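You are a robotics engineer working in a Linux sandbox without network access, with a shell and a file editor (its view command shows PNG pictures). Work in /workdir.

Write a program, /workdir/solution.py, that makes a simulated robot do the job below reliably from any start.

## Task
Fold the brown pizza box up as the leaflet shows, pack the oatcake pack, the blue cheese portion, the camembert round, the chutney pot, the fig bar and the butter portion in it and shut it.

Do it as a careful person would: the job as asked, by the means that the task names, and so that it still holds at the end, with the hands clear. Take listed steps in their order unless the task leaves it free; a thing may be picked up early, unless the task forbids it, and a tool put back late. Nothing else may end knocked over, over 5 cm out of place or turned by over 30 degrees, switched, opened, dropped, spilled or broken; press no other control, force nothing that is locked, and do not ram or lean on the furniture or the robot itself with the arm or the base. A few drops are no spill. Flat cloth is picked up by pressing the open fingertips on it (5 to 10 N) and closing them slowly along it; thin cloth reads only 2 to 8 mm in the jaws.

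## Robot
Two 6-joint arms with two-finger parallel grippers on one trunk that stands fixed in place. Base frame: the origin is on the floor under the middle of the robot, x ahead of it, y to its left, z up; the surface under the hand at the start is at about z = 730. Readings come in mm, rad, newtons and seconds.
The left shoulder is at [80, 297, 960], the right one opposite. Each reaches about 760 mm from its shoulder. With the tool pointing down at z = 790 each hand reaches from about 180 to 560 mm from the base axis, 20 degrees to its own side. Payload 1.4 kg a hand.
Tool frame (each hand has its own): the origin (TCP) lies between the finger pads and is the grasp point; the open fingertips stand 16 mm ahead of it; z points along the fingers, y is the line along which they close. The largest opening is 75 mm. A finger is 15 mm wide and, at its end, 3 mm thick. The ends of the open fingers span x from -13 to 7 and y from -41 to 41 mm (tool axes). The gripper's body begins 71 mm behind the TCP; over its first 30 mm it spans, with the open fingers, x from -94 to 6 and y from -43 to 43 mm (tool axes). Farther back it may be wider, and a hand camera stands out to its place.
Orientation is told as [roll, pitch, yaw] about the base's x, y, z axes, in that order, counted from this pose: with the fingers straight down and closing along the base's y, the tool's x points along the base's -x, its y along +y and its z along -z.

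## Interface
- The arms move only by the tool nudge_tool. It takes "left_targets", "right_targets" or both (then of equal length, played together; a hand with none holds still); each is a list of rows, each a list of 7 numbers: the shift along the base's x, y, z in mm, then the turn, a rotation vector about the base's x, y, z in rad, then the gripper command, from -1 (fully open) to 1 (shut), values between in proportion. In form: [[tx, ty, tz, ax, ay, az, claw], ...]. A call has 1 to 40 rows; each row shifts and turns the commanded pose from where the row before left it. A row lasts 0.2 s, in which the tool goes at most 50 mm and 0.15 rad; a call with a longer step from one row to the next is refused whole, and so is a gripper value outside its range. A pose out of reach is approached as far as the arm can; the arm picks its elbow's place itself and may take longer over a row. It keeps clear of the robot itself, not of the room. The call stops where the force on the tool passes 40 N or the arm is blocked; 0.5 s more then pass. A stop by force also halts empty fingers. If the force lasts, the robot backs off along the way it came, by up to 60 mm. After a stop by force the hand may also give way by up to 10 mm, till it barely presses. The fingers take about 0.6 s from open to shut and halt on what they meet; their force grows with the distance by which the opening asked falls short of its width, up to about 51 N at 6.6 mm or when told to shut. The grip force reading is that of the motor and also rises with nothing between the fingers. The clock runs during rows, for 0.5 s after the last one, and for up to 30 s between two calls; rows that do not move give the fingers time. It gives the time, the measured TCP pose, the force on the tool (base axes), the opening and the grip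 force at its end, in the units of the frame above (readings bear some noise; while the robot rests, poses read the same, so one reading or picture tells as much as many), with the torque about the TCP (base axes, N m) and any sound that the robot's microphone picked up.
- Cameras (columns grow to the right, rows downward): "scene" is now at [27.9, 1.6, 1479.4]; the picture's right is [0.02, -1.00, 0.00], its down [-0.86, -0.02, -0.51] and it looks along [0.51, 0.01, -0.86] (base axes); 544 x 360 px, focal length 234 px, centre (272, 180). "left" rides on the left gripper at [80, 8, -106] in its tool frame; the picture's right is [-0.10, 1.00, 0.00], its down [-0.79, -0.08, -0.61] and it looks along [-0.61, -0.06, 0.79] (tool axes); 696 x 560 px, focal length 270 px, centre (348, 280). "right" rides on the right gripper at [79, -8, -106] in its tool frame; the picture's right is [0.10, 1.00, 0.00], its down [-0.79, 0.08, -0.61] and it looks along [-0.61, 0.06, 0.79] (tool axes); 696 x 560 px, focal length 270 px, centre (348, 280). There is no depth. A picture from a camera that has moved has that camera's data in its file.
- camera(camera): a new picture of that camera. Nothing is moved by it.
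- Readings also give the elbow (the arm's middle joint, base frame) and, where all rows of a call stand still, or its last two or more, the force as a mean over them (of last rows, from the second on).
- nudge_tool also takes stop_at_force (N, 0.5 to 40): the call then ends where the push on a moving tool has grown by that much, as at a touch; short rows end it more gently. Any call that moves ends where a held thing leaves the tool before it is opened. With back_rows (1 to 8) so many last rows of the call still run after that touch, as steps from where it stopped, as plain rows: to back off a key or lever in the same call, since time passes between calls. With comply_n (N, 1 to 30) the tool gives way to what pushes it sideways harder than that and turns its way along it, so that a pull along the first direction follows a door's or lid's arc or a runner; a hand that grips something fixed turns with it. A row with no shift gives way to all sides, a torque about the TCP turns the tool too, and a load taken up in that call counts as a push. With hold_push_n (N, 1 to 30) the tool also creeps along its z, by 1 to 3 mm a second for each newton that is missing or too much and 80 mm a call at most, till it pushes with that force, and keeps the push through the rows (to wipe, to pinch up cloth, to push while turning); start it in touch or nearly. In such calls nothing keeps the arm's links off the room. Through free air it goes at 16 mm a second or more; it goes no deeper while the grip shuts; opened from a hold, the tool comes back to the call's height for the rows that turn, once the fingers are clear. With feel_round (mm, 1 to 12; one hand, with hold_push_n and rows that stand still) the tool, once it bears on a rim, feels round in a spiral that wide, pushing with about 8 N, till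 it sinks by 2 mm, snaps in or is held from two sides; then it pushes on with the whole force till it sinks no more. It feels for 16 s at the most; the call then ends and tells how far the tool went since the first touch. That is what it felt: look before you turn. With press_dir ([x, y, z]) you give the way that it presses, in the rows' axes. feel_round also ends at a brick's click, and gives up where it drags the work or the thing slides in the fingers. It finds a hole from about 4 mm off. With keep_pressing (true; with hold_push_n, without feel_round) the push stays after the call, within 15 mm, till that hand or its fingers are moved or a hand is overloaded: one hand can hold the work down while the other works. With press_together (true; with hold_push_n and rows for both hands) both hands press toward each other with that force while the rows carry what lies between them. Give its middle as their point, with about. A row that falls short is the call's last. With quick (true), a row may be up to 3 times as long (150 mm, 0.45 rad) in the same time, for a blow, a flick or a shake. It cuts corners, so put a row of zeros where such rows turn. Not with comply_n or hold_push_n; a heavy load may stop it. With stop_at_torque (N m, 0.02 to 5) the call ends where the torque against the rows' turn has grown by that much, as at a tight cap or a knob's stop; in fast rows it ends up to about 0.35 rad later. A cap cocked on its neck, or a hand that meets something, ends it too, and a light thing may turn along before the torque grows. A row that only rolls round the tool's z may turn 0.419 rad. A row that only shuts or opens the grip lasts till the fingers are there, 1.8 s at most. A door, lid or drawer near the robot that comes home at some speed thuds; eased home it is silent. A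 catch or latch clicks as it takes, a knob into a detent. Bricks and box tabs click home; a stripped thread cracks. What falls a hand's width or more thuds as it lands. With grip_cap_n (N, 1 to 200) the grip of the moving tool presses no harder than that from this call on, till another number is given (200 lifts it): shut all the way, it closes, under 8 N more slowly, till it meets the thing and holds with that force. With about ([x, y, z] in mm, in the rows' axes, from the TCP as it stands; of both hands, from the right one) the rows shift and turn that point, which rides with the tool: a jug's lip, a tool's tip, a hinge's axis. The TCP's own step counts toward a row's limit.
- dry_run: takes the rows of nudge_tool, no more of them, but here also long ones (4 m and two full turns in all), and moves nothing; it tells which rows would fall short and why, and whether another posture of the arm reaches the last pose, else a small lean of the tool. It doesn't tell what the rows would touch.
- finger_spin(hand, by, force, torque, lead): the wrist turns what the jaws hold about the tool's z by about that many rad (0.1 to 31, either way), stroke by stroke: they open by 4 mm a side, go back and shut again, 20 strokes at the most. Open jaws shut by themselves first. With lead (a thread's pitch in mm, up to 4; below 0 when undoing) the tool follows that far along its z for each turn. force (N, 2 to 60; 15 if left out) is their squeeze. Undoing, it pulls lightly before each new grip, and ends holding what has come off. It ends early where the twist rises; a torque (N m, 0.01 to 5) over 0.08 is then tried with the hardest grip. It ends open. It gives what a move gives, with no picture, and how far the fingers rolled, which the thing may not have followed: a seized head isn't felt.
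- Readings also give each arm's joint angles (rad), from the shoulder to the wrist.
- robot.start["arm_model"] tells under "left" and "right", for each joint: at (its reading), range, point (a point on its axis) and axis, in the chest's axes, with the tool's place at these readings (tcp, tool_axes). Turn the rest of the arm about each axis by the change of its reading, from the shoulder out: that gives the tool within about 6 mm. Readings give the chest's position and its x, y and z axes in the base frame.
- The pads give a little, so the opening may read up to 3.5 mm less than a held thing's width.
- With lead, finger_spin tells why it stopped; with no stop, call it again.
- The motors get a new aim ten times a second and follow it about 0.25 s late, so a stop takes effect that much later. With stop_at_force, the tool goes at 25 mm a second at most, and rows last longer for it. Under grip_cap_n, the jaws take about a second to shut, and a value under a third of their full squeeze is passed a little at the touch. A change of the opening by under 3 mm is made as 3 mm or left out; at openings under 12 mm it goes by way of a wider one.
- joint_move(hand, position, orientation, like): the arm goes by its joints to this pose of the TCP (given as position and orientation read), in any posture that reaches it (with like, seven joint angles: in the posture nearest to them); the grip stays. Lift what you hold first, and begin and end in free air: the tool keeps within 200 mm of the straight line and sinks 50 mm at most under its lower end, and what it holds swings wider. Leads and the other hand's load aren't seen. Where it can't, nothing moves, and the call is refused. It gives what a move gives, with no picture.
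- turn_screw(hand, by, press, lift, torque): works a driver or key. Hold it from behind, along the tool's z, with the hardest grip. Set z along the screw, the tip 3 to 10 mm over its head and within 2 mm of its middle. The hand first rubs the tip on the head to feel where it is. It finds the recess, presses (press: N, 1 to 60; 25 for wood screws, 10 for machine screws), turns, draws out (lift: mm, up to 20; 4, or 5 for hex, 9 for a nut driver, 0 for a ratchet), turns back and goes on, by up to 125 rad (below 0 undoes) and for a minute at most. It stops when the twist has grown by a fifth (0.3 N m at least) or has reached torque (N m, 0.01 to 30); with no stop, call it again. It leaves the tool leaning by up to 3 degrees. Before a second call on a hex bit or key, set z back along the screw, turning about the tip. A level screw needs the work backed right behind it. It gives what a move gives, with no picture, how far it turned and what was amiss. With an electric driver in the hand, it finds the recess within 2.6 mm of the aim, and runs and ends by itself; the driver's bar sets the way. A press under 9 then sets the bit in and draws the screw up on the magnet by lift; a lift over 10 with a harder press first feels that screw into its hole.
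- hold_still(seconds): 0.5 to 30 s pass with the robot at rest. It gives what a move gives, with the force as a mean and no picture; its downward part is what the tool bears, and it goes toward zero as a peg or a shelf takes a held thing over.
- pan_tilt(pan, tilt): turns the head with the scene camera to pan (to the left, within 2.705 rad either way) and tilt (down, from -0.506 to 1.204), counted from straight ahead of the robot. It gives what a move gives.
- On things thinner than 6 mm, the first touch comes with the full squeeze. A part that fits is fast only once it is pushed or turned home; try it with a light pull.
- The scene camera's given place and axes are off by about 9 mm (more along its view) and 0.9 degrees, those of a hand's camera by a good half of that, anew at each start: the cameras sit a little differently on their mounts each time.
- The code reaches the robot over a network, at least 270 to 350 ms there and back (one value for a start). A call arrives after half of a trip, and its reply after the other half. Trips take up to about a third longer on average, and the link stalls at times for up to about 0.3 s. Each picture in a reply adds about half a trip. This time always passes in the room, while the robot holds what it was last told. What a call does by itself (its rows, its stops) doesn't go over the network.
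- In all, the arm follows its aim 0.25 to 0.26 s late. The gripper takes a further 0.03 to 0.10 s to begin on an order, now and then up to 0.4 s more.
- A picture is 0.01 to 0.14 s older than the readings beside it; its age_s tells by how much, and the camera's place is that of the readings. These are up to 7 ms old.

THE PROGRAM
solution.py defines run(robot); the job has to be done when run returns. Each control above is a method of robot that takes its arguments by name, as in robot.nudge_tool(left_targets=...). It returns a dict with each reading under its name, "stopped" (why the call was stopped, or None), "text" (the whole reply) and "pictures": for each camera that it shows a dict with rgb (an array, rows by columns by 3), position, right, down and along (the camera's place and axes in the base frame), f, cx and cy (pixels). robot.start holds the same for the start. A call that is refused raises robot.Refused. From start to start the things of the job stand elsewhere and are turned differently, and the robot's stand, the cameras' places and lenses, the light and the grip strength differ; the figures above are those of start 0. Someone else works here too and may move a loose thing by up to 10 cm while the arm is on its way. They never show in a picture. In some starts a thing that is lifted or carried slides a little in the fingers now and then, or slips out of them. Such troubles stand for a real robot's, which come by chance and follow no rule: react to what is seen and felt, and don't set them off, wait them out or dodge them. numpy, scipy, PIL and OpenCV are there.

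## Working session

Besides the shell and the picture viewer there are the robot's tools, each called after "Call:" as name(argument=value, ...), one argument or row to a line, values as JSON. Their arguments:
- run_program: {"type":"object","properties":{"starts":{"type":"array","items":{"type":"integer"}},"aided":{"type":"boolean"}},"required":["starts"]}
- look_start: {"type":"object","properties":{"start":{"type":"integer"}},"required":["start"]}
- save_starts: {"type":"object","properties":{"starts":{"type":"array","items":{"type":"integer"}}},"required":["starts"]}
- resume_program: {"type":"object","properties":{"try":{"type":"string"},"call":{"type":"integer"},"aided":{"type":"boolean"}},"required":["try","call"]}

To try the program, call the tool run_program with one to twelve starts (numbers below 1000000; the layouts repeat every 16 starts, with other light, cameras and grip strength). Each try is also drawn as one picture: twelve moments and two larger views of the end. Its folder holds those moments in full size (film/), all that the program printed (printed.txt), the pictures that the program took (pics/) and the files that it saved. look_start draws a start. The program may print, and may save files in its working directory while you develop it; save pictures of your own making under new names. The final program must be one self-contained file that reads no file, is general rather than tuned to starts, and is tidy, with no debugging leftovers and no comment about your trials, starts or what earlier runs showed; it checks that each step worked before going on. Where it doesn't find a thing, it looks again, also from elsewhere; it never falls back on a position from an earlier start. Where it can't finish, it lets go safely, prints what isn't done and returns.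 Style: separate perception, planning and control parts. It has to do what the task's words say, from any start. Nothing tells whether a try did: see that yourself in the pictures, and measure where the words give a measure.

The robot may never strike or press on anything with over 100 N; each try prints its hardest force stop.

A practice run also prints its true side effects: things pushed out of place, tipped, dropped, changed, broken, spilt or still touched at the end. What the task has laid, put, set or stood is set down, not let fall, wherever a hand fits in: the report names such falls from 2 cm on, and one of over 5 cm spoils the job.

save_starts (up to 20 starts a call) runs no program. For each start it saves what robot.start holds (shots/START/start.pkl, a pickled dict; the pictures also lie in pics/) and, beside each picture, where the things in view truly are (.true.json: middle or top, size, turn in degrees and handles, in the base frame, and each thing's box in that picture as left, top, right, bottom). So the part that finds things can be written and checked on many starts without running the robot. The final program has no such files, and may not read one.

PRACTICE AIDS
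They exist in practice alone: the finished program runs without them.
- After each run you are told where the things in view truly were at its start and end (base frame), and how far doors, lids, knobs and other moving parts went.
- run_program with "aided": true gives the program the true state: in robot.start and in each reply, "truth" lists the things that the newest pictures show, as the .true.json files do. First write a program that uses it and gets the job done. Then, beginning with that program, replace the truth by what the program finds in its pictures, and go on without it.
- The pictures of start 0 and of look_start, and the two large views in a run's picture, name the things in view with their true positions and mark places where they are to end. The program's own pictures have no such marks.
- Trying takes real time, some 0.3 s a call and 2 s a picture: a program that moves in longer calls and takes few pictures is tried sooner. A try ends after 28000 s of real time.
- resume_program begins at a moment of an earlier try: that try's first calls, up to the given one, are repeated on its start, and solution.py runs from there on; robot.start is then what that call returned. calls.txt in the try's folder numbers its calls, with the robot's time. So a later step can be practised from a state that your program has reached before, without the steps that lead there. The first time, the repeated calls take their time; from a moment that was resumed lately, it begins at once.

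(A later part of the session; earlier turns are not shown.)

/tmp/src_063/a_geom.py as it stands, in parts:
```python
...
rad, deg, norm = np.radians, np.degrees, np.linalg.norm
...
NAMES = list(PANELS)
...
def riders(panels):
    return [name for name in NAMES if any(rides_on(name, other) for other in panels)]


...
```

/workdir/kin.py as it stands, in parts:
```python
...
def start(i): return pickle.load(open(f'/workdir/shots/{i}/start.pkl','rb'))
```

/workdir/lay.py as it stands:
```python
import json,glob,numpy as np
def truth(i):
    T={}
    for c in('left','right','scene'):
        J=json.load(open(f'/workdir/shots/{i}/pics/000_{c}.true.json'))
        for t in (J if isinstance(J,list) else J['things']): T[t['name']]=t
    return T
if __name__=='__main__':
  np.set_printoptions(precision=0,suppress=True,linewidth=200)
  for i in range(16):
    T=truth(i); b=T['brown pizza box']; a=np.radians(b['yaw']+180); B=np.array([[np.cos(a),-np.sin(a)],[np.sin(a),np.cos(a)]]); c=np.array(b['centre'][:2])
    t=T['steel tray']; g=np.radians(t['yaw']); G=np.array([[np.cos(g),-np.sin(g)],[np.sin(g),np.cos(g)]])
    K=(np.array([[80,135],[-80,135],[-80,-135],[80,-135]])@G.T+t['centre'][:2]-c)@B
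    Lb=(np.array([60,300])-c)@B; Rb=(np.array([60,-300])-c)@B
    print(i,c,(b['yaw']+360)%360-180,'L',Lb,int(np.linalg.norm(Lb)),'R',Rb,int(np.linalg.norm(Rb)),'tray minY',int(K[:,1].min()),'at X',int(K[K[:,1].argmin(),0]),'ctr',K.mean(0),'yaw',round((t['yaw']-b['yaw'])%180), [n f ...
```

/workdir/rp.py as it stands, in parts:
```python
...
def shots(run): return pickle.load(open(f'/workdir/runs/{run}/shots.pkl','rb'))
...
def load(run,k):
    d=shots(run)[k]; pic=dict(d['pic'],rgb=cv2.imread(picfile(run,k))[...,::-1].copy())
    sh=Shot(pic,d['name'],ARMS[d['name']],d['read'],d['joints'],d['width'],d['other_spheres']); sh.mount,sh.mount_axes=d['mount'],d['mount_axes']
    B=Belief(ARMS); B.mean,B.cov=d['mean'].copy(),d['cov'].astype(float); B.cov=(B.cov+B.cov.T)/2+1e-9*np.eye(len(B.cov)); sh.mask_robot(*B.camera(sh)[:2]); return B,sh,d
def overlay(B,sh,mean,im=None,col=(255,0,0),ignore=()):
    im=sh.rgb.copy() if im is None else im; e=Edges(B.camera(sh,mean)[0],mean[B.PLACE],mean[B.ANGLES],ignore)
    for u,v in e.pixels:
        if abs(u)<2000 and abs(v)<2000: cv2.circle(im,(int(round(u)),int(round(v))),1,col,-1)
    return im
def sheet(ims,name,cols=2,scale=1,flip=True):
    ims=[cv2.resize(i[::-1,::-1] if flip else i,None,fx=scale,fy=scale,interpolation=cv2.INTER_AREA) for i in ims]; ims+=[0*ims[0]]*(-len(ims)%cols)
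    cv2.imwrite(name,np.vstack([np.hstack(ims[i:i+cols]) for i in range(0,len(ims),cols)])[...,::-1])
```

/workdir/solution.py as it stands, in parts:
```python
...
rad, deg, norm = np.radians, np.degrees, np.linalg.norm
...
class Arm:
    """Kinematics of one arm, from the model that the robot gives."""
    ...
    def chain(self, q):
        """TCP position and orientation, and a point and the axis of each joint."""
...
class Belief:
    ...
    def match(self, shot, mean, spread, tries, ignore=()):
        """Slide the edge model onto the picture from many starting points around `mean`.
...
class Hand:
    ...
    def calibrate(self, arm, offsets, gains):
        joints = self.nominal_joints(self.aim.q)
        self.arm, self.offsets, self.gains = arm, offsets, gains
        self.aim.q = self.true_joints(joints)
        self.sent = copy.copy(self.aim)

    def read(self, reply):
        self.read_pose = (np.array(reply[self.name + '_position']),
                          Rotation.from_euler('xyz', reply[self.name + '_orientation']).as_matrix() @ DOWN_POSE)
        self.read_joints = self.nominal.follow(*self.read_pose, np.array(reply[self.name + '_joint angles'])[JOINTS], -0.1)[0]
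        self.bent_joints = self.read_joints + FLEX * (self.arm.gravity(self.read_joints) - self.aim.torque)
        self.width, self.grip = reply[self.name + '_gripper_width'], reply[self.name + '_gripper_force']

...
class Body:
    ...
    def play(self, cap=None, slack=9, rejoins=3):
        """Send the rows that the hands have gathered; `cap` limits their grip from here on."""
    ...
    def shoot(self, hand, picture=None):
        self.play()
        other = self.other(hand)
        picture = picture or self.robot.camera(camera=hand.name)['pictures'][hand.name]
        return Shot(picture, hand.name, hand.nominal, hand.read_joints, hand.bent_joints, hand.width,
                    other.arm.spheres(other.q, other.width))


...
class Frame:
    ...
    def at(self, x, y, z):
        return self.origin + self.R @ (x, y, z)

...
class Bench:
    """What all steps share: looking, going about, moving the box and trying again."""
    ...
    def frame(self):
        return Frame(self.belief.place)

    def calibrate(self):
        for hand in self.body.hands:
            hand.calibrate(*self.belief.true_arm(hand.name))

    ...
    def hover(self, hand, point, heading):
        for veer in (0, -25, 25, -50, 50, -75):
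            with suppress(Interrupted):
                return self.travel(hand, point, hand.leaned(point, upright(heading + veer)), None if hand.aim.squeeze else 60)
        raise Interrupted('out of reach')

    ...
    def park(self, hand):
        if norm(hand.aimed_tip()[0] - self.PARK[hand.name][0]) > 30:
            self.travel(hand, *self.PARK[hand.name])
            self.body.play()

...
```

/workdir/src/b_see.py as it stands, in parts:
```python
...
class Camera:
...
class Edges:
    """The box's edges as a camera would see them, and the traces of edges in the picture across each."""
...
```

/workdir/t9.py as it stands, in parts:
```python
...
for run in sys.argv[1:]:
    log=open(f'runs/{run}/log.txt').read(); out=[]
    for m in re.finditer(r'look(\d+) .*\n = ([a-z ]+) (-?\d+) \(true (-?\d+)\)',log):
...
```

```bash
cd /workdir; cat > /tmp/g3.py <<'E'
import pickle,numpy as np,glob
exec(open('/workdir/solution.py').read())
st=pickle.load(open('/workdir/shots/0/start.pkl','rb')); A=Arm(st,'left'); print(A.low,A.high)
for j in (0,.1,.2,.3,.4,.5,.6,.8,1.): 
    q=A.home.copy(); q[2]=j; P=A.chain(q)[2]; print(j,norm(P[3]-P[1]).round(1),end='; ')
print()
for d in sorted(glob.glob('/workdir/runs/06[34]_start*')):
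    try: S=pickle.load(open(d+'/shots.pkl','rb'))
    except Exception: continue
    print(d[-12:],' '.join(f"{s['name'][0]}{s['n']}:{s['read'][2]:.2f}{'' if 'ok' not in s else '+' if s['ok'] else 'X'}" for s in S if s['read'][2]<.75)[:200])
E
python3 /tmp/g3.py
```

```text
[-2.58309 -1.53589  0.03491 -1.53589  0.03491 -2.05949] [3.01942 2.05949 3.05433 1.53589 3.10669 2.05949]
0 512.5; 0.1 515.0; 0.2 516.2; 0.3 516.0; 0.4 514.6; 0.5 511.9; 0.6 508.0; 0.8 496.2; 1.0 479.5; 
063_start112 l307:0.60+ l341:0.38+ l351:0.56+ l374:0.61+
063_start113 l276:0.59+ l288:0.37+ r329:0.71 l347:0.64+ l355:0.31+ l363:0.35+ l371:0.49+ l379:0.30+ l387:0.48+ l395:0.42+ l403:0.52+ l411:0.28+
063_start114 l306:0.72+ l318:0.69+ r325:0.49 l351:0.56+ l363:0.46+ l373:0.45X l379:0.49X l395:0.46+ l397:0.73+ l422:0.69+
063_start115 r96:0.68+ r103:0.64+ l274:0.31+ l306:0.64+ l314:0.67+ l327:0.72+ l335:0.68+ l350:0.38+ l367:0.60+ l377:0.66+ l385:0.71+ l393:0.68+ l401:0.71+
063_start116 r112:0.75+ l335:0.51+ l350:0.51+ l369:0.47+ l387:0.45+ r396:0.64 l415:0.60+ l426:0.59+ l436:0.72+ l447:0.75+ l465:0.35+ l491:0.65+
063_start117 l269:0.49+ l296:0.60+ l307:0.61+ l332:0.58+ l358:0.61+ l384:0.58+
063_start118 l308:0.62+ l320:0.66+ r327:0.74 l354:0.69+ l361:0.62 l366:0.73+ l389:0.60+ l394:0.61+ l396:0.59+
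063_start119 l294:0.35+ l315:0.57+ l325:0.49+ l348:0.70+ l354:0.41 l364:0.35+
063_start120 r113:0.75+ l280:0.56+ l289:0.41+ l322:0.68+ l332:0.48+ l358:0.48+
063_start121 l297:0.62+ l309:0.53+ l345:0.45+ r364:0.59 l382:0.44+ l392:0.59+ l398:0.43+ l400:0.60+
063_start122 r178:0.75+ r186:0.73+ r195:0.62+ l272:0.66+ l284:0.51+ l340:0.44+ l351:0.64+ l360:0.64+ l367:0.37+ l369:0.68+ l383:0.31+
063_start123 l268:0.48+ l280:0.41+ l303:0.47+ l313:0.71+ l338:0.32+
064_start128 l277:0.65+ l302:0.68+ l312:0.60+ l332:0.63+ l360:0.63+
064_start129 l264:0.60+ l276:0.64+ r324:0.69 l357:0.57+ l359:0.54+
064_start130 l377:0.63+ l389:0.50+ r396:0.61 r398:0.52 l413:0.69+ l423:0.37X l428:0.38X l434:0.38X l439:0.43X l445:0.41X l450:0.46X l456:0.40X l461:0.34X l467:0.39X l472:0.42X l478:0.41X l483:0.36X l489:0.41X l494
064_start131 r96:0.74+ r103:0.71+ l280:0.44+ l313:0.52+ l324:0.64+ l350:0.68+
064_start132 r128:0.72+ l297:0.64+ l308:0.52+ l329:0.70+ l365:0.64+
064_start133 l322:0.53+ l360:0.69+ l371:0.25X l389:0.74+ l405:0.54+ l422:0.57+
064_start134 l313:0.68+ l325:0.54+ r332:0.73 l348:0.73+ l358:0.42+ l363:0.71 l367:0.54+ l393:0.30+ l395:0.65+ l439:0.73+
064_start135 l365:0.62+ l380:0.65+ r389:0.46 l406:0.51+ l419:0.32+ l440:0.60+ l455:0.59+ l498:0.45+
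064_start136 l275:0.53+ l285:0.48+ l306:0.49+ l315:0.67+ l341:0.50+
064_start137 l285:0.62+ l297:0.55+ r304:0.74 r340:0.54 l355:0.45+ l365:0.34+ l373:0.35+ l375:0.66+ l416:0.50+
064_start140 r129:0.71+ l323:0.64+ r330:0.70 l346:0.27+ l356:0.64+ l366:0.63+ l377:0.34+ l393:0.57+ l395:0.73+ l436:0.67+
064_start141 l327:0.60+ r336:0.71 l351:0.69+ l356:0.56 l362:0.65X l368:0.55+ l402:0.41X l408:0.44X l414:0.46X l419:0.44X l425:0.44X l430:0.44X l436:0.47X l441:0.42X l447:0.41X l452:0.47X l458:0.45X l463:0.45X l469
```

```bash
cd /workdir; cat rp.py; cat /tmp/t18.py; cat /tmp/x2.py; ls runs | tail -8; cat runs/065*/printed.txt | head -40
```

```text
"""replay logged shots: from rp import *; S=shots('052_start12'); B,sh,d=load(run,k)"""
import pickle,glob,numpy as np,cv2,os
exec(''.join(open(f).read() for f in sorted(glob.glob('/workdir/src/*.py'))))
from functools import lru_cache
START=pickle.load(open('/workdir/shots/3/start.pkl','rb')); ARMS={h:Arm(START,h) for h in('left','right')}
@lru_cache(None)
def shots(run): return pickle.load(open(f'/workdir/runs/{run}/shots.pkl','rb'))
def picfile(run,k):
    d=shots(run)[k]; fs=sorted(glob.glob(f'/workdir/runs/{run}/pics/*.png')); fs=[f for f in fs if not os.path.basename(f).startswith('000')]
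    return fs[k+len(fs)-len(shots(run))]
def load(run,k):
    d=shots(run)[k]; pic=dict(d['pic'],rgb=cv2.imread(picfile(run,k))[...,::-1].copy())
    sh=Shot(pic,d['name'],ARMS[d['name']],d['read'],d['joints'],d['width'],d['other_spheres']); sh.mount,sh.mount_axes=d['mount'],d['mount_axes']
    B=Belief(ARMS); B.mean,B.cov=d['mean'].copy(),d['cov'].astype(float); B.cov=(B.cov+B.cov.T)/2+1e-9*np.eye(len(B.cov)); sh.mask_robot(*B.camera(sh)[:2]); return B,sh,d
def overlay(B,sh,mean,im=None,col=(255,0,0),ignore=()):
    im=sh.rgb.copy() if im is None else im; e=Edges(B.camera(sh,mean)[0],mean[B.PLACE],mean[B.ANGLES],ignore)
    for u,v in e.pixels:
        if abs(u)<2000 and abs(v)<2000: cv2.circle(im,(int(round(u)),int(round(v))),1,col,-1)
    return im
def sheet(ims,name,cols=2,scale=1,flip=True):
    ims=[cv2.resize(i[::-1,::-1] if flip else i,None,fx=scale,fy=scale,interpolation=cv2.INTER_AREA) for i in ims]; ims+=[0*ims[0]]*(-len(ims)%cols)
    cv2.imwrite(name,np.vstack([np.hstack(ims[i:i+cols]) for i in range(0,len(ims),cols)])[...,::-1])
import sys; sys.path.insert(0,'/workdir')
from rp import *
for run,ks in(('064_start130',(63,70,71,72,74)),('064_start141',(56,65,71,73))):
    for k in ks:
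        d=shots(run)[k]; print(k,d['n'],d['mount'].round(1),deg(turn_between(shots(run)[ks[0]]['mount_axes'],d['mount_axes'])).round(1),d['pic'].get('age_s'),d['read'].round(2),(d['joints']-d['read']).round(3),d['mean'][48:51].round(),d['box'])
def run(robot):
    import pickle
    b=Bench(robot); d=pickle.load(open('/workdir/runs/064_start141/shots.pkl','rb'))[73]; b.belief.mean=d['mean'].copy(); b.calibrate(); b.located=True
    h=b.left; b.park(b.right)
    def report(tag):
        ref=None
        for k in range(4):
            sh=b.body.shoot(h); g=sh.grey[200:,:].astype('f4'); ref=g if ref is None else ref
            print(tag,k,'e',(h.tip()[0]-h.aimed_tip()[0]).round(),'q',h.read_joints[1:4].round(2),'aim',h.aim.plain[1:4].round(2),'mount',sh.mount.round(),'shift',np.round(cv2.phaseCorrelate(ref,g)[0]),round(sh.picture['age_s'],2))
            b.body.wait(0.5+0.07*k)
    b.park(h); b.hover(h,b.frame.at(-20,30,130),-46); print(np.array(h.rows)[-8:].round(2)); report('A')
    b.park(h); b.hover(h,b.frame.at(-20,70,120),-46); report('B')
064_start133
064_start134
064_start135
064_start136
064_start137
064_start140
064_start141
065_start141
[[ 1.069e+01 -4.253e+01 -7.470e+00 -1.000e-02 -2.000e-02 -8.000e-02
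  -6.000e-01]
 [ 5.350e+00 -3.925e+01 -6.800e+00 -0.000e+00  1.000e-02 -9.000e-02
  -6.000e-01]
 [ 9.710e+00 -4.395e+01 -7.570e+00 -3.000e-02 -1.000e-02 -9.000e-02
  -6.000e-01]
 [ 1.030e+01 -4.308e+01 -7.520e+00 -2.000e-02 -1.000e-02 -8.000e-02
  -6.000e-01]
 [ 1.072e+01 -4.248e+01 -7.470e+00 -2.000e-02 -1.000e-02 -8.000e-02
  -6.000e-01]
 [ 0.000e+00  0.000e+00  0.000e+00  0.000e+00  0.000e+00  0.000e+00
  -6.000e-01]
 [ 0.000e+00  0.000e+00  0.000e+00  0.000e+00  0.000e+00  0.000e+00
  -6.000e-01]
 [ 0.000e+00  0.000e+00  0.000e+00  0.000e+00  0.000e+00  0.000e+00
  -6.000e-01]]
A 0 e [ -9.   4. -22.] q [1.21 0.41 1.44] aim [1.15 0.44 1.4 ] mount [  78.    9. -111.] shift [ 0. -0.] 0.09
A 1 e [ -7.   2. -17.] q [1.19 0.43 1.42] aim [1.15 0.44 1.4 ] mount [  80.    9. -106.] shift [-0. -0.] 0.09
A 2 e [ -7.   2. -17.] q [1.19 0.43 1.42] aim [1.15 0.44 1.4 ] mount [  80.    9. -106.] shift [-0. -0.] 0.11
A 3 e [ -7.   2. -17.] q [1.19 0.43 1.42] aim [1.15 0.44 1.4 ] mount [  80.    9. -106.] shift [-0.  0.] 0.11
B 0 e [-6. -1. -9.] q [1.16 0.52 1.46] aim [1.12 0.54 1.44] mount [  80.   10. -105.] shift [-0. -0.] 0.09
B 1 e [ -8.   1. -12.] q [1.15 0.54 1.45] aim [1.12 0.54 1.44] mount [  79.    9. -106.] shift [0. 0.] 0.1
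B 2 e [ -8.   1. -12.] q [1.15 0.54 1.45] aim [1.12 0.54 1.44] mount [  79.    9. -106.] shift [ 0. -0.] 0.09
B 3 e [ -8.   1. -12.] q [1.15 0.54 1.45] aim [1.12 0.54 1.44] mount [  79.    9. -106.] shift [ 0. -0.] 0.1
```

```bash
cd /workdir; cat > /tmp/t19.py <<'E'
import sys; sys.path.insert(0,'/workdir')
from rp import *
ims=[]
for run,n in(('064_start141',402),('064_start130',423),('064_start133',371),('064_start141',362),('063_start114',373),('064_start140',346)):
    k=[i for i,d in enumerate(shots(run)) if d['n']==n][0]; B,sh,d=load(run,k); ims.append(overlay(B,sh,B.mean,ignore=riders(d['doubts']))); print(run,k,d['read'].round(2),d['mean'][48:51].round(),d['box'].round(),d['mount'].round(),d['width'],d['pic'].get('age_s'))
sheet(ims,'/tmp/v.png',3,0.75)
E
python3 /tmp/t19.py
```

```text
064_start141 73 [ 0.79  1.21  0.41  1.44  1.55 -0.07] [425. -94.  -1.] [428. -93.  -1.] [  79.    9. -113.] 60.1 0.083
064_start130 72 [ 0.75  1.23  0.37  1.37  1.55 -0.06] [452. -95.  -1.] [455. -96.  -1.] [  79.    7. -107.] 60.0 0.086
064_start133 69 [0.94 1.38 0.25 1.4  1.74 0.55] [416. -89.  -0.] [420. -90.   0.] [  79.    7. -101.] 43.2 0.033
064_start141 65 [0.73 1.13 0.65 1.03 1.84 0.61] [423. -93.  -1.] [428. -93.  -1.] [  84.   11. -103.] 54.7 0.082
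063_start114 66 [ 0.72  1.27  0.45  1.27  1.55 -0.01] [448. -88.  -1.] [449. -94.  -1.] [  79.    8. -106.] 42.9 0.097
064_start140 62 [ 0.84  1.33  0.27  1.07  1.56 -0.04] [447. -94.  -1.] [453. -95.  -1.] [  79.    7. -106.] 43.2 0.019
```

View /tmp/v.png

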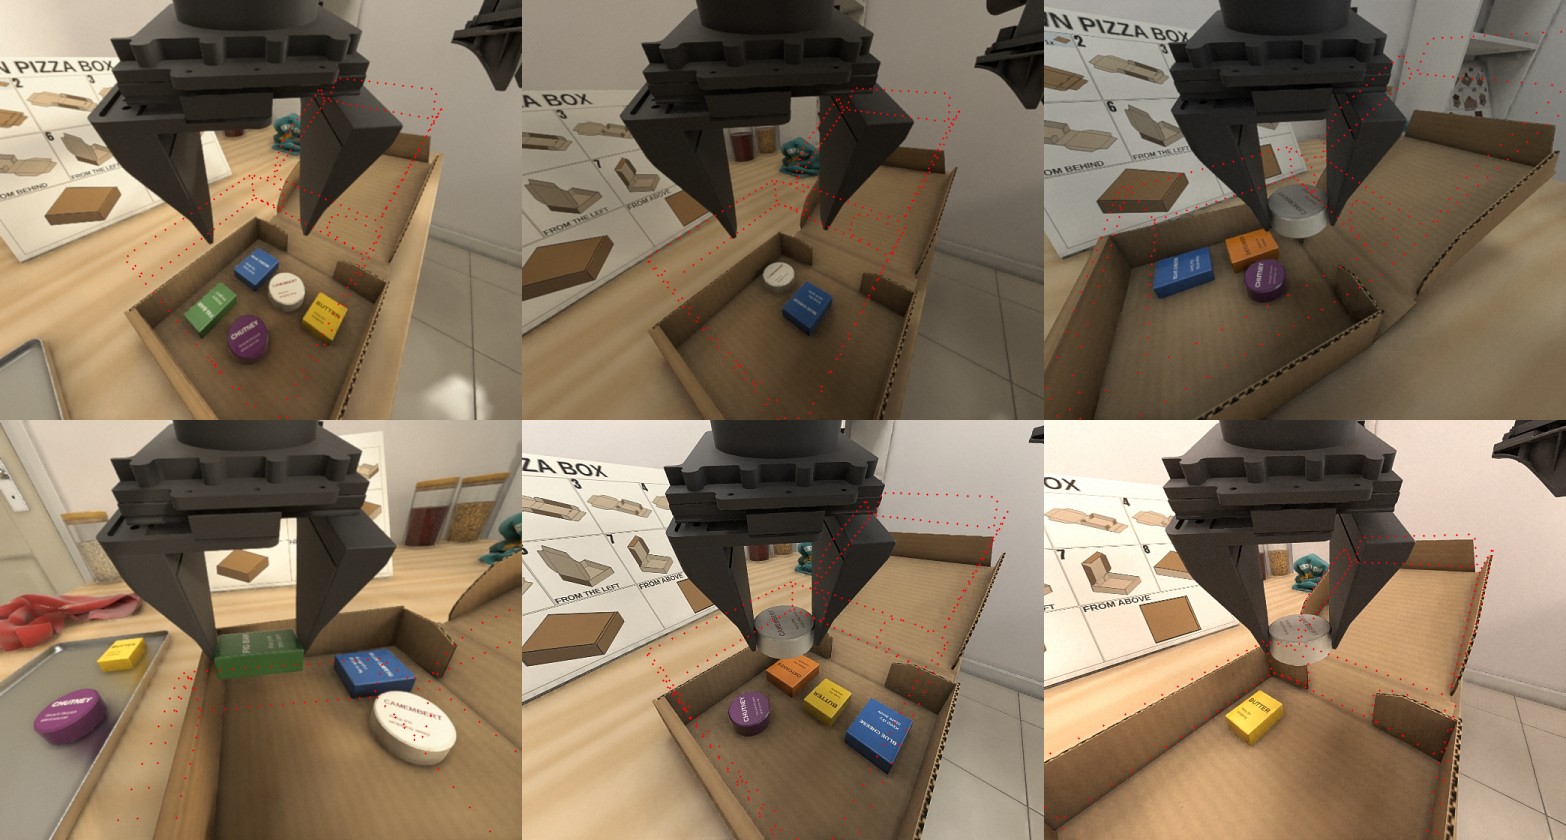

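```bash
cd /workdir; ls runs/065_start141/pics | head -30; cat > /tmp/t20.py <<'E'
import sys,json; sys.path.insert(0,'/workdir')
from rp import *
fs=sorted(f for f in glob.glob('/workdir/runs/065_start141/pics/*left.png') if '000_' not in f)
ims=[cv2.imread(f)[...,::-1].copy() for f in fs]; 
for f,im in zip(fs,ims):
    j=json.load(open(f[:-4]+'.json')); print(f[-14:],np.round(j['position'],1),np.round(j['along'],3),j.get('age_s'),np.round(cv2.phaseCorrelate(*(cv2.cvtColor(i[:230],cv2.COLOR_RGB2GRAY).astype('f4') for i in (ims[0] if f<fs[4] else ims[4],im)))[0],1))
from lay import truth
T=truth(141%16)['brown pizza box']
out=[]
for k in (0,1,4,5):
    j=json.load(open(fs[k][:-4]+'.json')); cam=Camera(j,np.array(j['position']),np.array([j[a] for a in('right','down','along')]).T)
    e=Edges(cam,np.r_[T['centre'][:2],T['yaw']%360-180],np.zeros(len(NAMES))); im=ims[k].copy()
    for u,v in e.pixels:
        if abs(u)<2000 and abs(v)<2000: cv2.circle(im,(int(round(u)),int(round(v))),2,(255,0,0),-1)
    out.append(im)
sheet(out,'/tmp/v.png',2,0.7)
E
python3 /tmp/t20.py
```

```text
000_left.json
000_left.png
000_right.json
000_right.png
000_scene.json
000_scene.png
005_left.json
005_left.png
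008_left.json
008_left.png
010_left.json
010_left.png
012_left.json
012_left.png
018_left.json
018_left.png
020_left.json
020_left.png
022_left.json
022_left.png
025_left.json
025_left.png
s/005_left.png [356.2  24.  961.4] [ 0.403 -0.565 -0.72 ] 0.091 [-0. -0.]
s/008_left.png [356.4  23.9 959.1] [ 0.402 -0.564 -0.721] 0.085 [-0.1 -0. ]
s/010_left.png [356.4  23.9 959.2] [ 0.402 -0.564 -0.721] 0.108 [ 0. -0.]
s/012_left.png [356.4  23.9 959.3] [ 0.402 -0.564 -0.721] 0.108 [-0.  0.]
s/018_left.png [365.1  54.6 965. ] [ 0.346 -0.516 -0.783] 0.088 [0. 0.]
s/020_left.png [364.6  55.  964.1] [ 0.343 -0.513 -0.787] 0.105 [-0.3  0.1]
s/022_left.png [364.5  55.  964.1] [ 0.343 -0.513 -0.787] 0.094 [-0.3  0. ]
s/025_left.png [364.5  55.  964.2] [ 0.343 -0.513 -0.787] 0.097 [-0.1  0. ]
```

View /tmp/v.png

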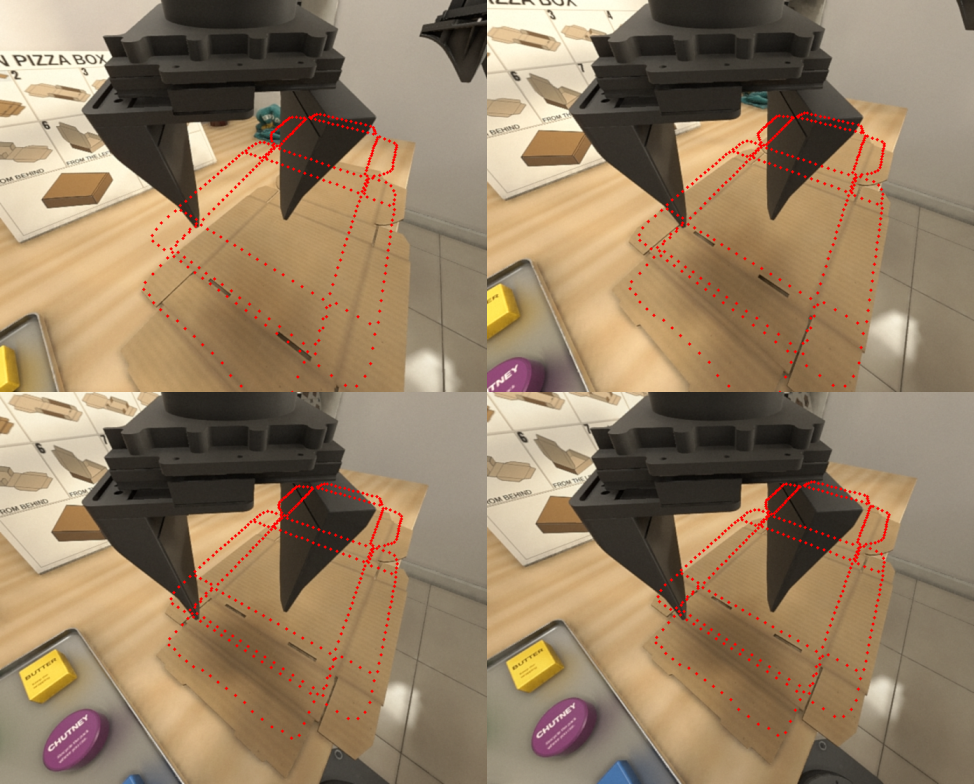

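```bash
cd /workdir; cat > /tmp/t21.py <<'E'
import sys; sys.path.insert(0,'/workdir')
from rp import *
rows=[]
for r in sorted(glob.glob('/workdir/runs/06[34]_start*')):
    run=os.path.basename(r); S=shots(run); prev=None
    for k,d in enumerate(S):
        if d.get('ok') and d['box'] is not None and k>5:
            e=d['after'][48:51]-d['box']; e0=d['mean'][48:51]-d['box']
            rows.append((run,k,d['n'],d['name'][0],d['read'][2],e,e0,deg(norm(d['after'][-6:-3])),d['found'],d['score']))
E=np.array([r[5] for r in rows]); print(len(E),np.median(E,0),E.std(0)); J=np.array([r[7] for r in rows]); print('jitter pct',np.percentile(J,[50,90,99]))
for r in rows:
    if norm((r[5]-np.median(E,0))[:2])>6.5 or abs(r[5][2])>2.2 or r[7]>.35: print(r[0][2:],r[1],r[2],r[3],f'J3 {r[4]:.2f} e',r[5].round(),'prior',r[6].round(),f'jit {r[7]:.2f} {r[8]:.2f}/{r[9]:.0f}')
E
python3 /tmp/t21.py | head -50; grep -c REJECT runs/06[34]_start*/log.txt | tr '\n' ' ' | sed 's/runs\///g; s/\/log.txt//g; s/_start/_/g'
```

```text
1442 [-4.10166822 -0.26241289 -0.06017972] [ 2.06847505 10.32042459  0.50425997]
jitter pct [0. 0. 0.]
3_start114 72 397 l J3 0.73 e [-1.  6.  0.] prior [-1.  5.  0.] jit 0.00 0.75/81
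3_start117 64 318 l J3 0.92 e [-7.  6.  1.] prior [-4.  2.  1.] jit 0.00 0.86/61
3_start118 77 425 r J3 1.19 e [-23. 199.   0.] prior [-1.  4.  0.] jit 0.00 0.69/43
3_start122 76 405 r J3 1.31 e [ 3. -1.  0.] prior [-38. -99.   2.] jit 0.00 0.73/60
4_start131 69 389 r J3 1.32 e [-2. -7.  0.] prior [-2.  4.  0.] jit 0.00 0.78/95
4_start133 70 374 r J3 1.29 e [ 3. -0. -1.] prior [-4.  1. -0.] jit 0.00 0.76/118
4_start133 75 405 l J3 0.54 e [-7.  9. -0.] prior [ 1.  1. -1.] jit 0.00 0.61/38
4_start134 82 475 r J3 1.32 e [ 11. 177.  -8.] prior [-4. -3.  0.] jit 0.00 0.58/21
4_start135 52 306 r J3 2.46 e [-11.  -1.  -0.] prior [-9.  0.  0.] jit 0.00 0.69/25
4_start135 93 534 r J3 1.28 e [ -4. -10.  -0.] prior [-0. 18. -1.] jit 0.00 0.64/42
4_start136 22 108 r J3 0.89 e [-5.  9.  0.] prior [-5.  5.  0.] jit 0.00 0.58/10
4_start137 77 454 r J3 1.29 e [ 41. 278.  -6.] prior [-3. 14.  0.] jit 0.00 0.65/45
4_start140 82 478 r J3 1.43 e [ -9. -33.  -2.] prior [-2.  0.  0.] jit 0.00 0.63/35
063_112:0 063_113:0 063_114:2 063_115:0 063_116:0 063_117:1 063_118:1 063_119:0 063_120:0 063_121:1 063_122:0 063_123:0 064_128:0 064_129:1 064_130:18 064_131:0 064_132:0 064_133:1 064_134:0 064_135:0 064_136:0 064_137:0 064_140:2 064_141:19 
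```

```bash
cd /workdir
cat > /tmp/x2.py <<'E'
def run(robot):
    import pickle
    b=Bench(robot); d=pickle.load(open('/workdir/runs/064_start141/shots.pkl','rb'))[73]; b.belief.mean=d['mean'].copy(); b.calibrate(); b.located=True
    h=b.left; b.park(b.right)
    def flow(a,c):
        a,c=(cv2.cvtColor(s.rgb,cv2.COLOR_RGB2GRAY) for s in (a,c)); o=cv2.ORB_create(1500); m=np.zeros_like(a); m[:230]=255; m[:,600:]=255; m[:,:90]=255
        (k1,d1),(k2,d2)=o.detectAndCompute(a,m),o.detectAndCompute(c,m); M=cv2.BFMatcher(cv2.NORM_HAMMING,True).match(d1,d2)
        return np.median([np.subtract(k2[x.trainIdx].pt,k1[x.queryIdx].pt) for x in M],0).round(1)
    for tag,rest,wait in (('plain',0,0),('rest2',2,0),('rest5',5,0),('wait',0,.5),('plain',0,0)):
        b.park(h); b.hover(h,b.frame.at(-20,30,130),-46); h.rest(rest); n=len(h.rows); t0=b.body.reply['time_s']; b.body.play(); t1=b.body.reply['time_s']; q=h.read_joints.copy()
        if wait: b.body.wait(wait)
        s1=b.body.shoot(h); s2=b.body.shoot(h); b.body.wait(2); s3=b.body.shoot(h)
        print(tag,n,round(t1-t0-.2*n,2),'flow',flow(s1,s3),flow(s2,s3),'q',q.round(2),h.read_joints.round(2),s1.mount.round(),s2.mount.round())
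E
(cat src/*.py /tmp/x2.py) > solution.py
```

```text
(no output)
```

Call:
run_program(
  starts=[141],
)

```text
start 141: the program ran to its end; ended at 66 s after 32 calls; force stops 0; side effects: none; picture: runs/066_start141/film.png
truly, at the start (base frame, mm): brown pizza box middle [414.0, -173.0, 731.0], turned -178.0 degrees; oatcake pack middle [392.0, 196.0, 743.0], turned -91.0 degrees; brown pizza box inside top [414.0, -175.0, 733.0], turned -178.0 degrees; blue cheese portion middle [391.0, 120.0, 742.0], turned -91.0 degrees; camembert round middle [477.0, 195.0, 743.0], turned -91.0 degrees; chutney pot middle [476.0, 119.0, 743.0], turned -91.0 degrees; fig bar middle [562.0, 193.0, 742.0], turned -91.0 degrees; butter portion middle [561.0, 117.0, 742.0], turned -91.0 degrees; brown pizza box right front ear middle [291.0, -52.0, 731.0], turned to -0.0 degrees (shut 90.0, open 0.0); brown pizza box right side middle [296.0, -177.0, 731.0], turned to -0.0 degrees (shut 90.0, open 0.0); brown pizza box front wall middle [410.0, -49.0, 731.0], turned to -0.0 degrees (shut 90.0, open 0.0); brown pizza box wall top middle [409.0, -22.0, 731.0], turned to -0.0 degrees (shut 90.0, open 0.0); brown pizza box inner wall middle [408.0, 6.0, 731.0], turned to 0.0 degrees (shut 90.0, open 0.0); brown pizza box right back ear middle [300.0, -300.0, 731.0], turned to 0.0 degrees (shut 90.0, open 0.0); brown pizza box left front ear middle [528.0, -44.0, 731.0], turned to -0.0 degrees (shut 90.0, open 0.0); brown pizza box back wall middle [418.0, -297.0, 731.0], turned to -0.0 degrees (shut 90.0, open 0.0)
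truly, at the end (base frame, mm): brown pizza box middle [414.0, -173.0, 731.0], turned -178.0 degrees; brown pizza box inside top [414.0, -175.0, 733.0], turned -178.0 degrees; blue cheese portion middle [391.0, 120.0, 742.0], turned -91.0 degrees; chutney pot middle [476.0, 119.0, 743.0], turned -91.0 degrees; butter portion middle [561.0, 117.0, 742.0], turned -91.0 degrees; brown pizza box front wall middle [410.0, -49.0, 731.0], turned to -0.0 degrees (shut 90.0, open 0.0); brown pizza box wall top middle [409.0, -22.0, 731.0], turned to -0.0 degrees (shut 90.0, open 0.0); brown pizza box inner wall middle [408.0, 6.0, 731.0], turned to 0.0 degrees (shut 90.0, open 0.0); brown pizza box right front ear middle [291.0, -52.0, 731.0], turned to -0.0 degrees (shut 90.0, open 0.0); brown pizza box left front ear middle [528.0, -44.0, 731.0], turned to -0.0 degrees (shut 90.0, open 0.0); brown pizza box right side middle [296.0, -177.0, 731.0], turned to -0.0 degrees (shut 90.0, open 0.0); brown pizza box left side middle [533.0, -169.0, 731.0], turned to 0.0 degrees (shut 90.0, open 0.0); steel tray middle [477.0, 157.0, 736.0], turned -91.0 degrees; brown pizza box right lid wing middle [314.0, -422.0, 731.0], turned to 0.0 degrees (shut 90.0, open 0.0); brown pizza box lid flap middle [427.0, -529.0, 731.0], turned to 0.0 degrees (shut 90.0, open 0.0); brown pizza box back wall middle [418.0, -297.0, 731.0], turned to -0.0 degrees (shut 90.0, open 0.0)
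truly, parts that move: brown pizza box right front ear turns from 90 (shut) to 0 (open) degrees: -0 at the start, -0 to -0 on the way, -0 at the end; brown pizza box right side turns from 90 (shut) to 0 (open) degrees: -0 at the start, -0 to -0 on the way, -0 at the end; brown pizza box front wall turns from 90 (shut) to 0 (open) degrees: -0 at the start, -0 to -0 on the way, -0 at the end; brown pizza box wall top turns from 90 (shut) to 0 (open) degrees: -0 at the start, -0 to -0 on the way, -0 at the end; brown pizza box inner wall turns from 90 (shut) to 0 (open) degrees: 0 at the start, 0 to 0 on the way, 0 at the end; brown pizza box right back ear turns from 90 (shut) to 0 (open) degrees: 0 at the start, 0 to 0 on the way, 0 at the end; brown pizza box left front ear turns from 90 (shut) to 0 (open) degrees: -0 at the start, -0 to -0 on the way, -0 at the end; brown pizza box back wall turns from 90 (shut) to 0 (open) degrees: -0 at the start, -0 to -0 on the way, -0 at the end
plain 13 1.0 flow [12.7 63. ] [ 8. 33.] q [ 0.79  1.2   0.43  1.43  1.55 -0.06] [ 0.79  1.18  0.45  1.41  1.55 -0.06] [  78.    9. -112.] [  78.    9. -111.]
rest2 15 1.0 flow [10.4 46.1] [ 4. 14.] q [ 0.79  1.19  0.43  1.43  1.55 -0.06] [ 0.79  1.2   0.41  1.43  1.55 -0.06] [  79.    9. -105.] [  79.    9. -105.]
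rest5 18 0.9 flow [ 7.2 31.1] [0. 0.] q [ 0.79  1.2   0.4   1.43  1.55 -0.06] [ 0.79  1.2   0.41  1.43  1.55 -0.06] [  80.    9. -106.] [  81.    9. -105.]
wait 13 1.1 flow [0. 0.] [0. 0.] q [ 0.79  1.2   0.41  1.44  1.56 -0.06] [ 0.79  1.2   0.42  1.43  1.56 -0.07] [  80.    9. -105.] [  80.    9. -105.]
plain 13 1.0 flow [13.6 65. ] [ 8.6 38. ] q [ 0.79  1.21  0.41  1.44  1.56 -0.06] [ 0.79  1.18  0.44  1.41  1.56 -0.06] [  78.    9. -111.] [  78.    9. -110.]
```

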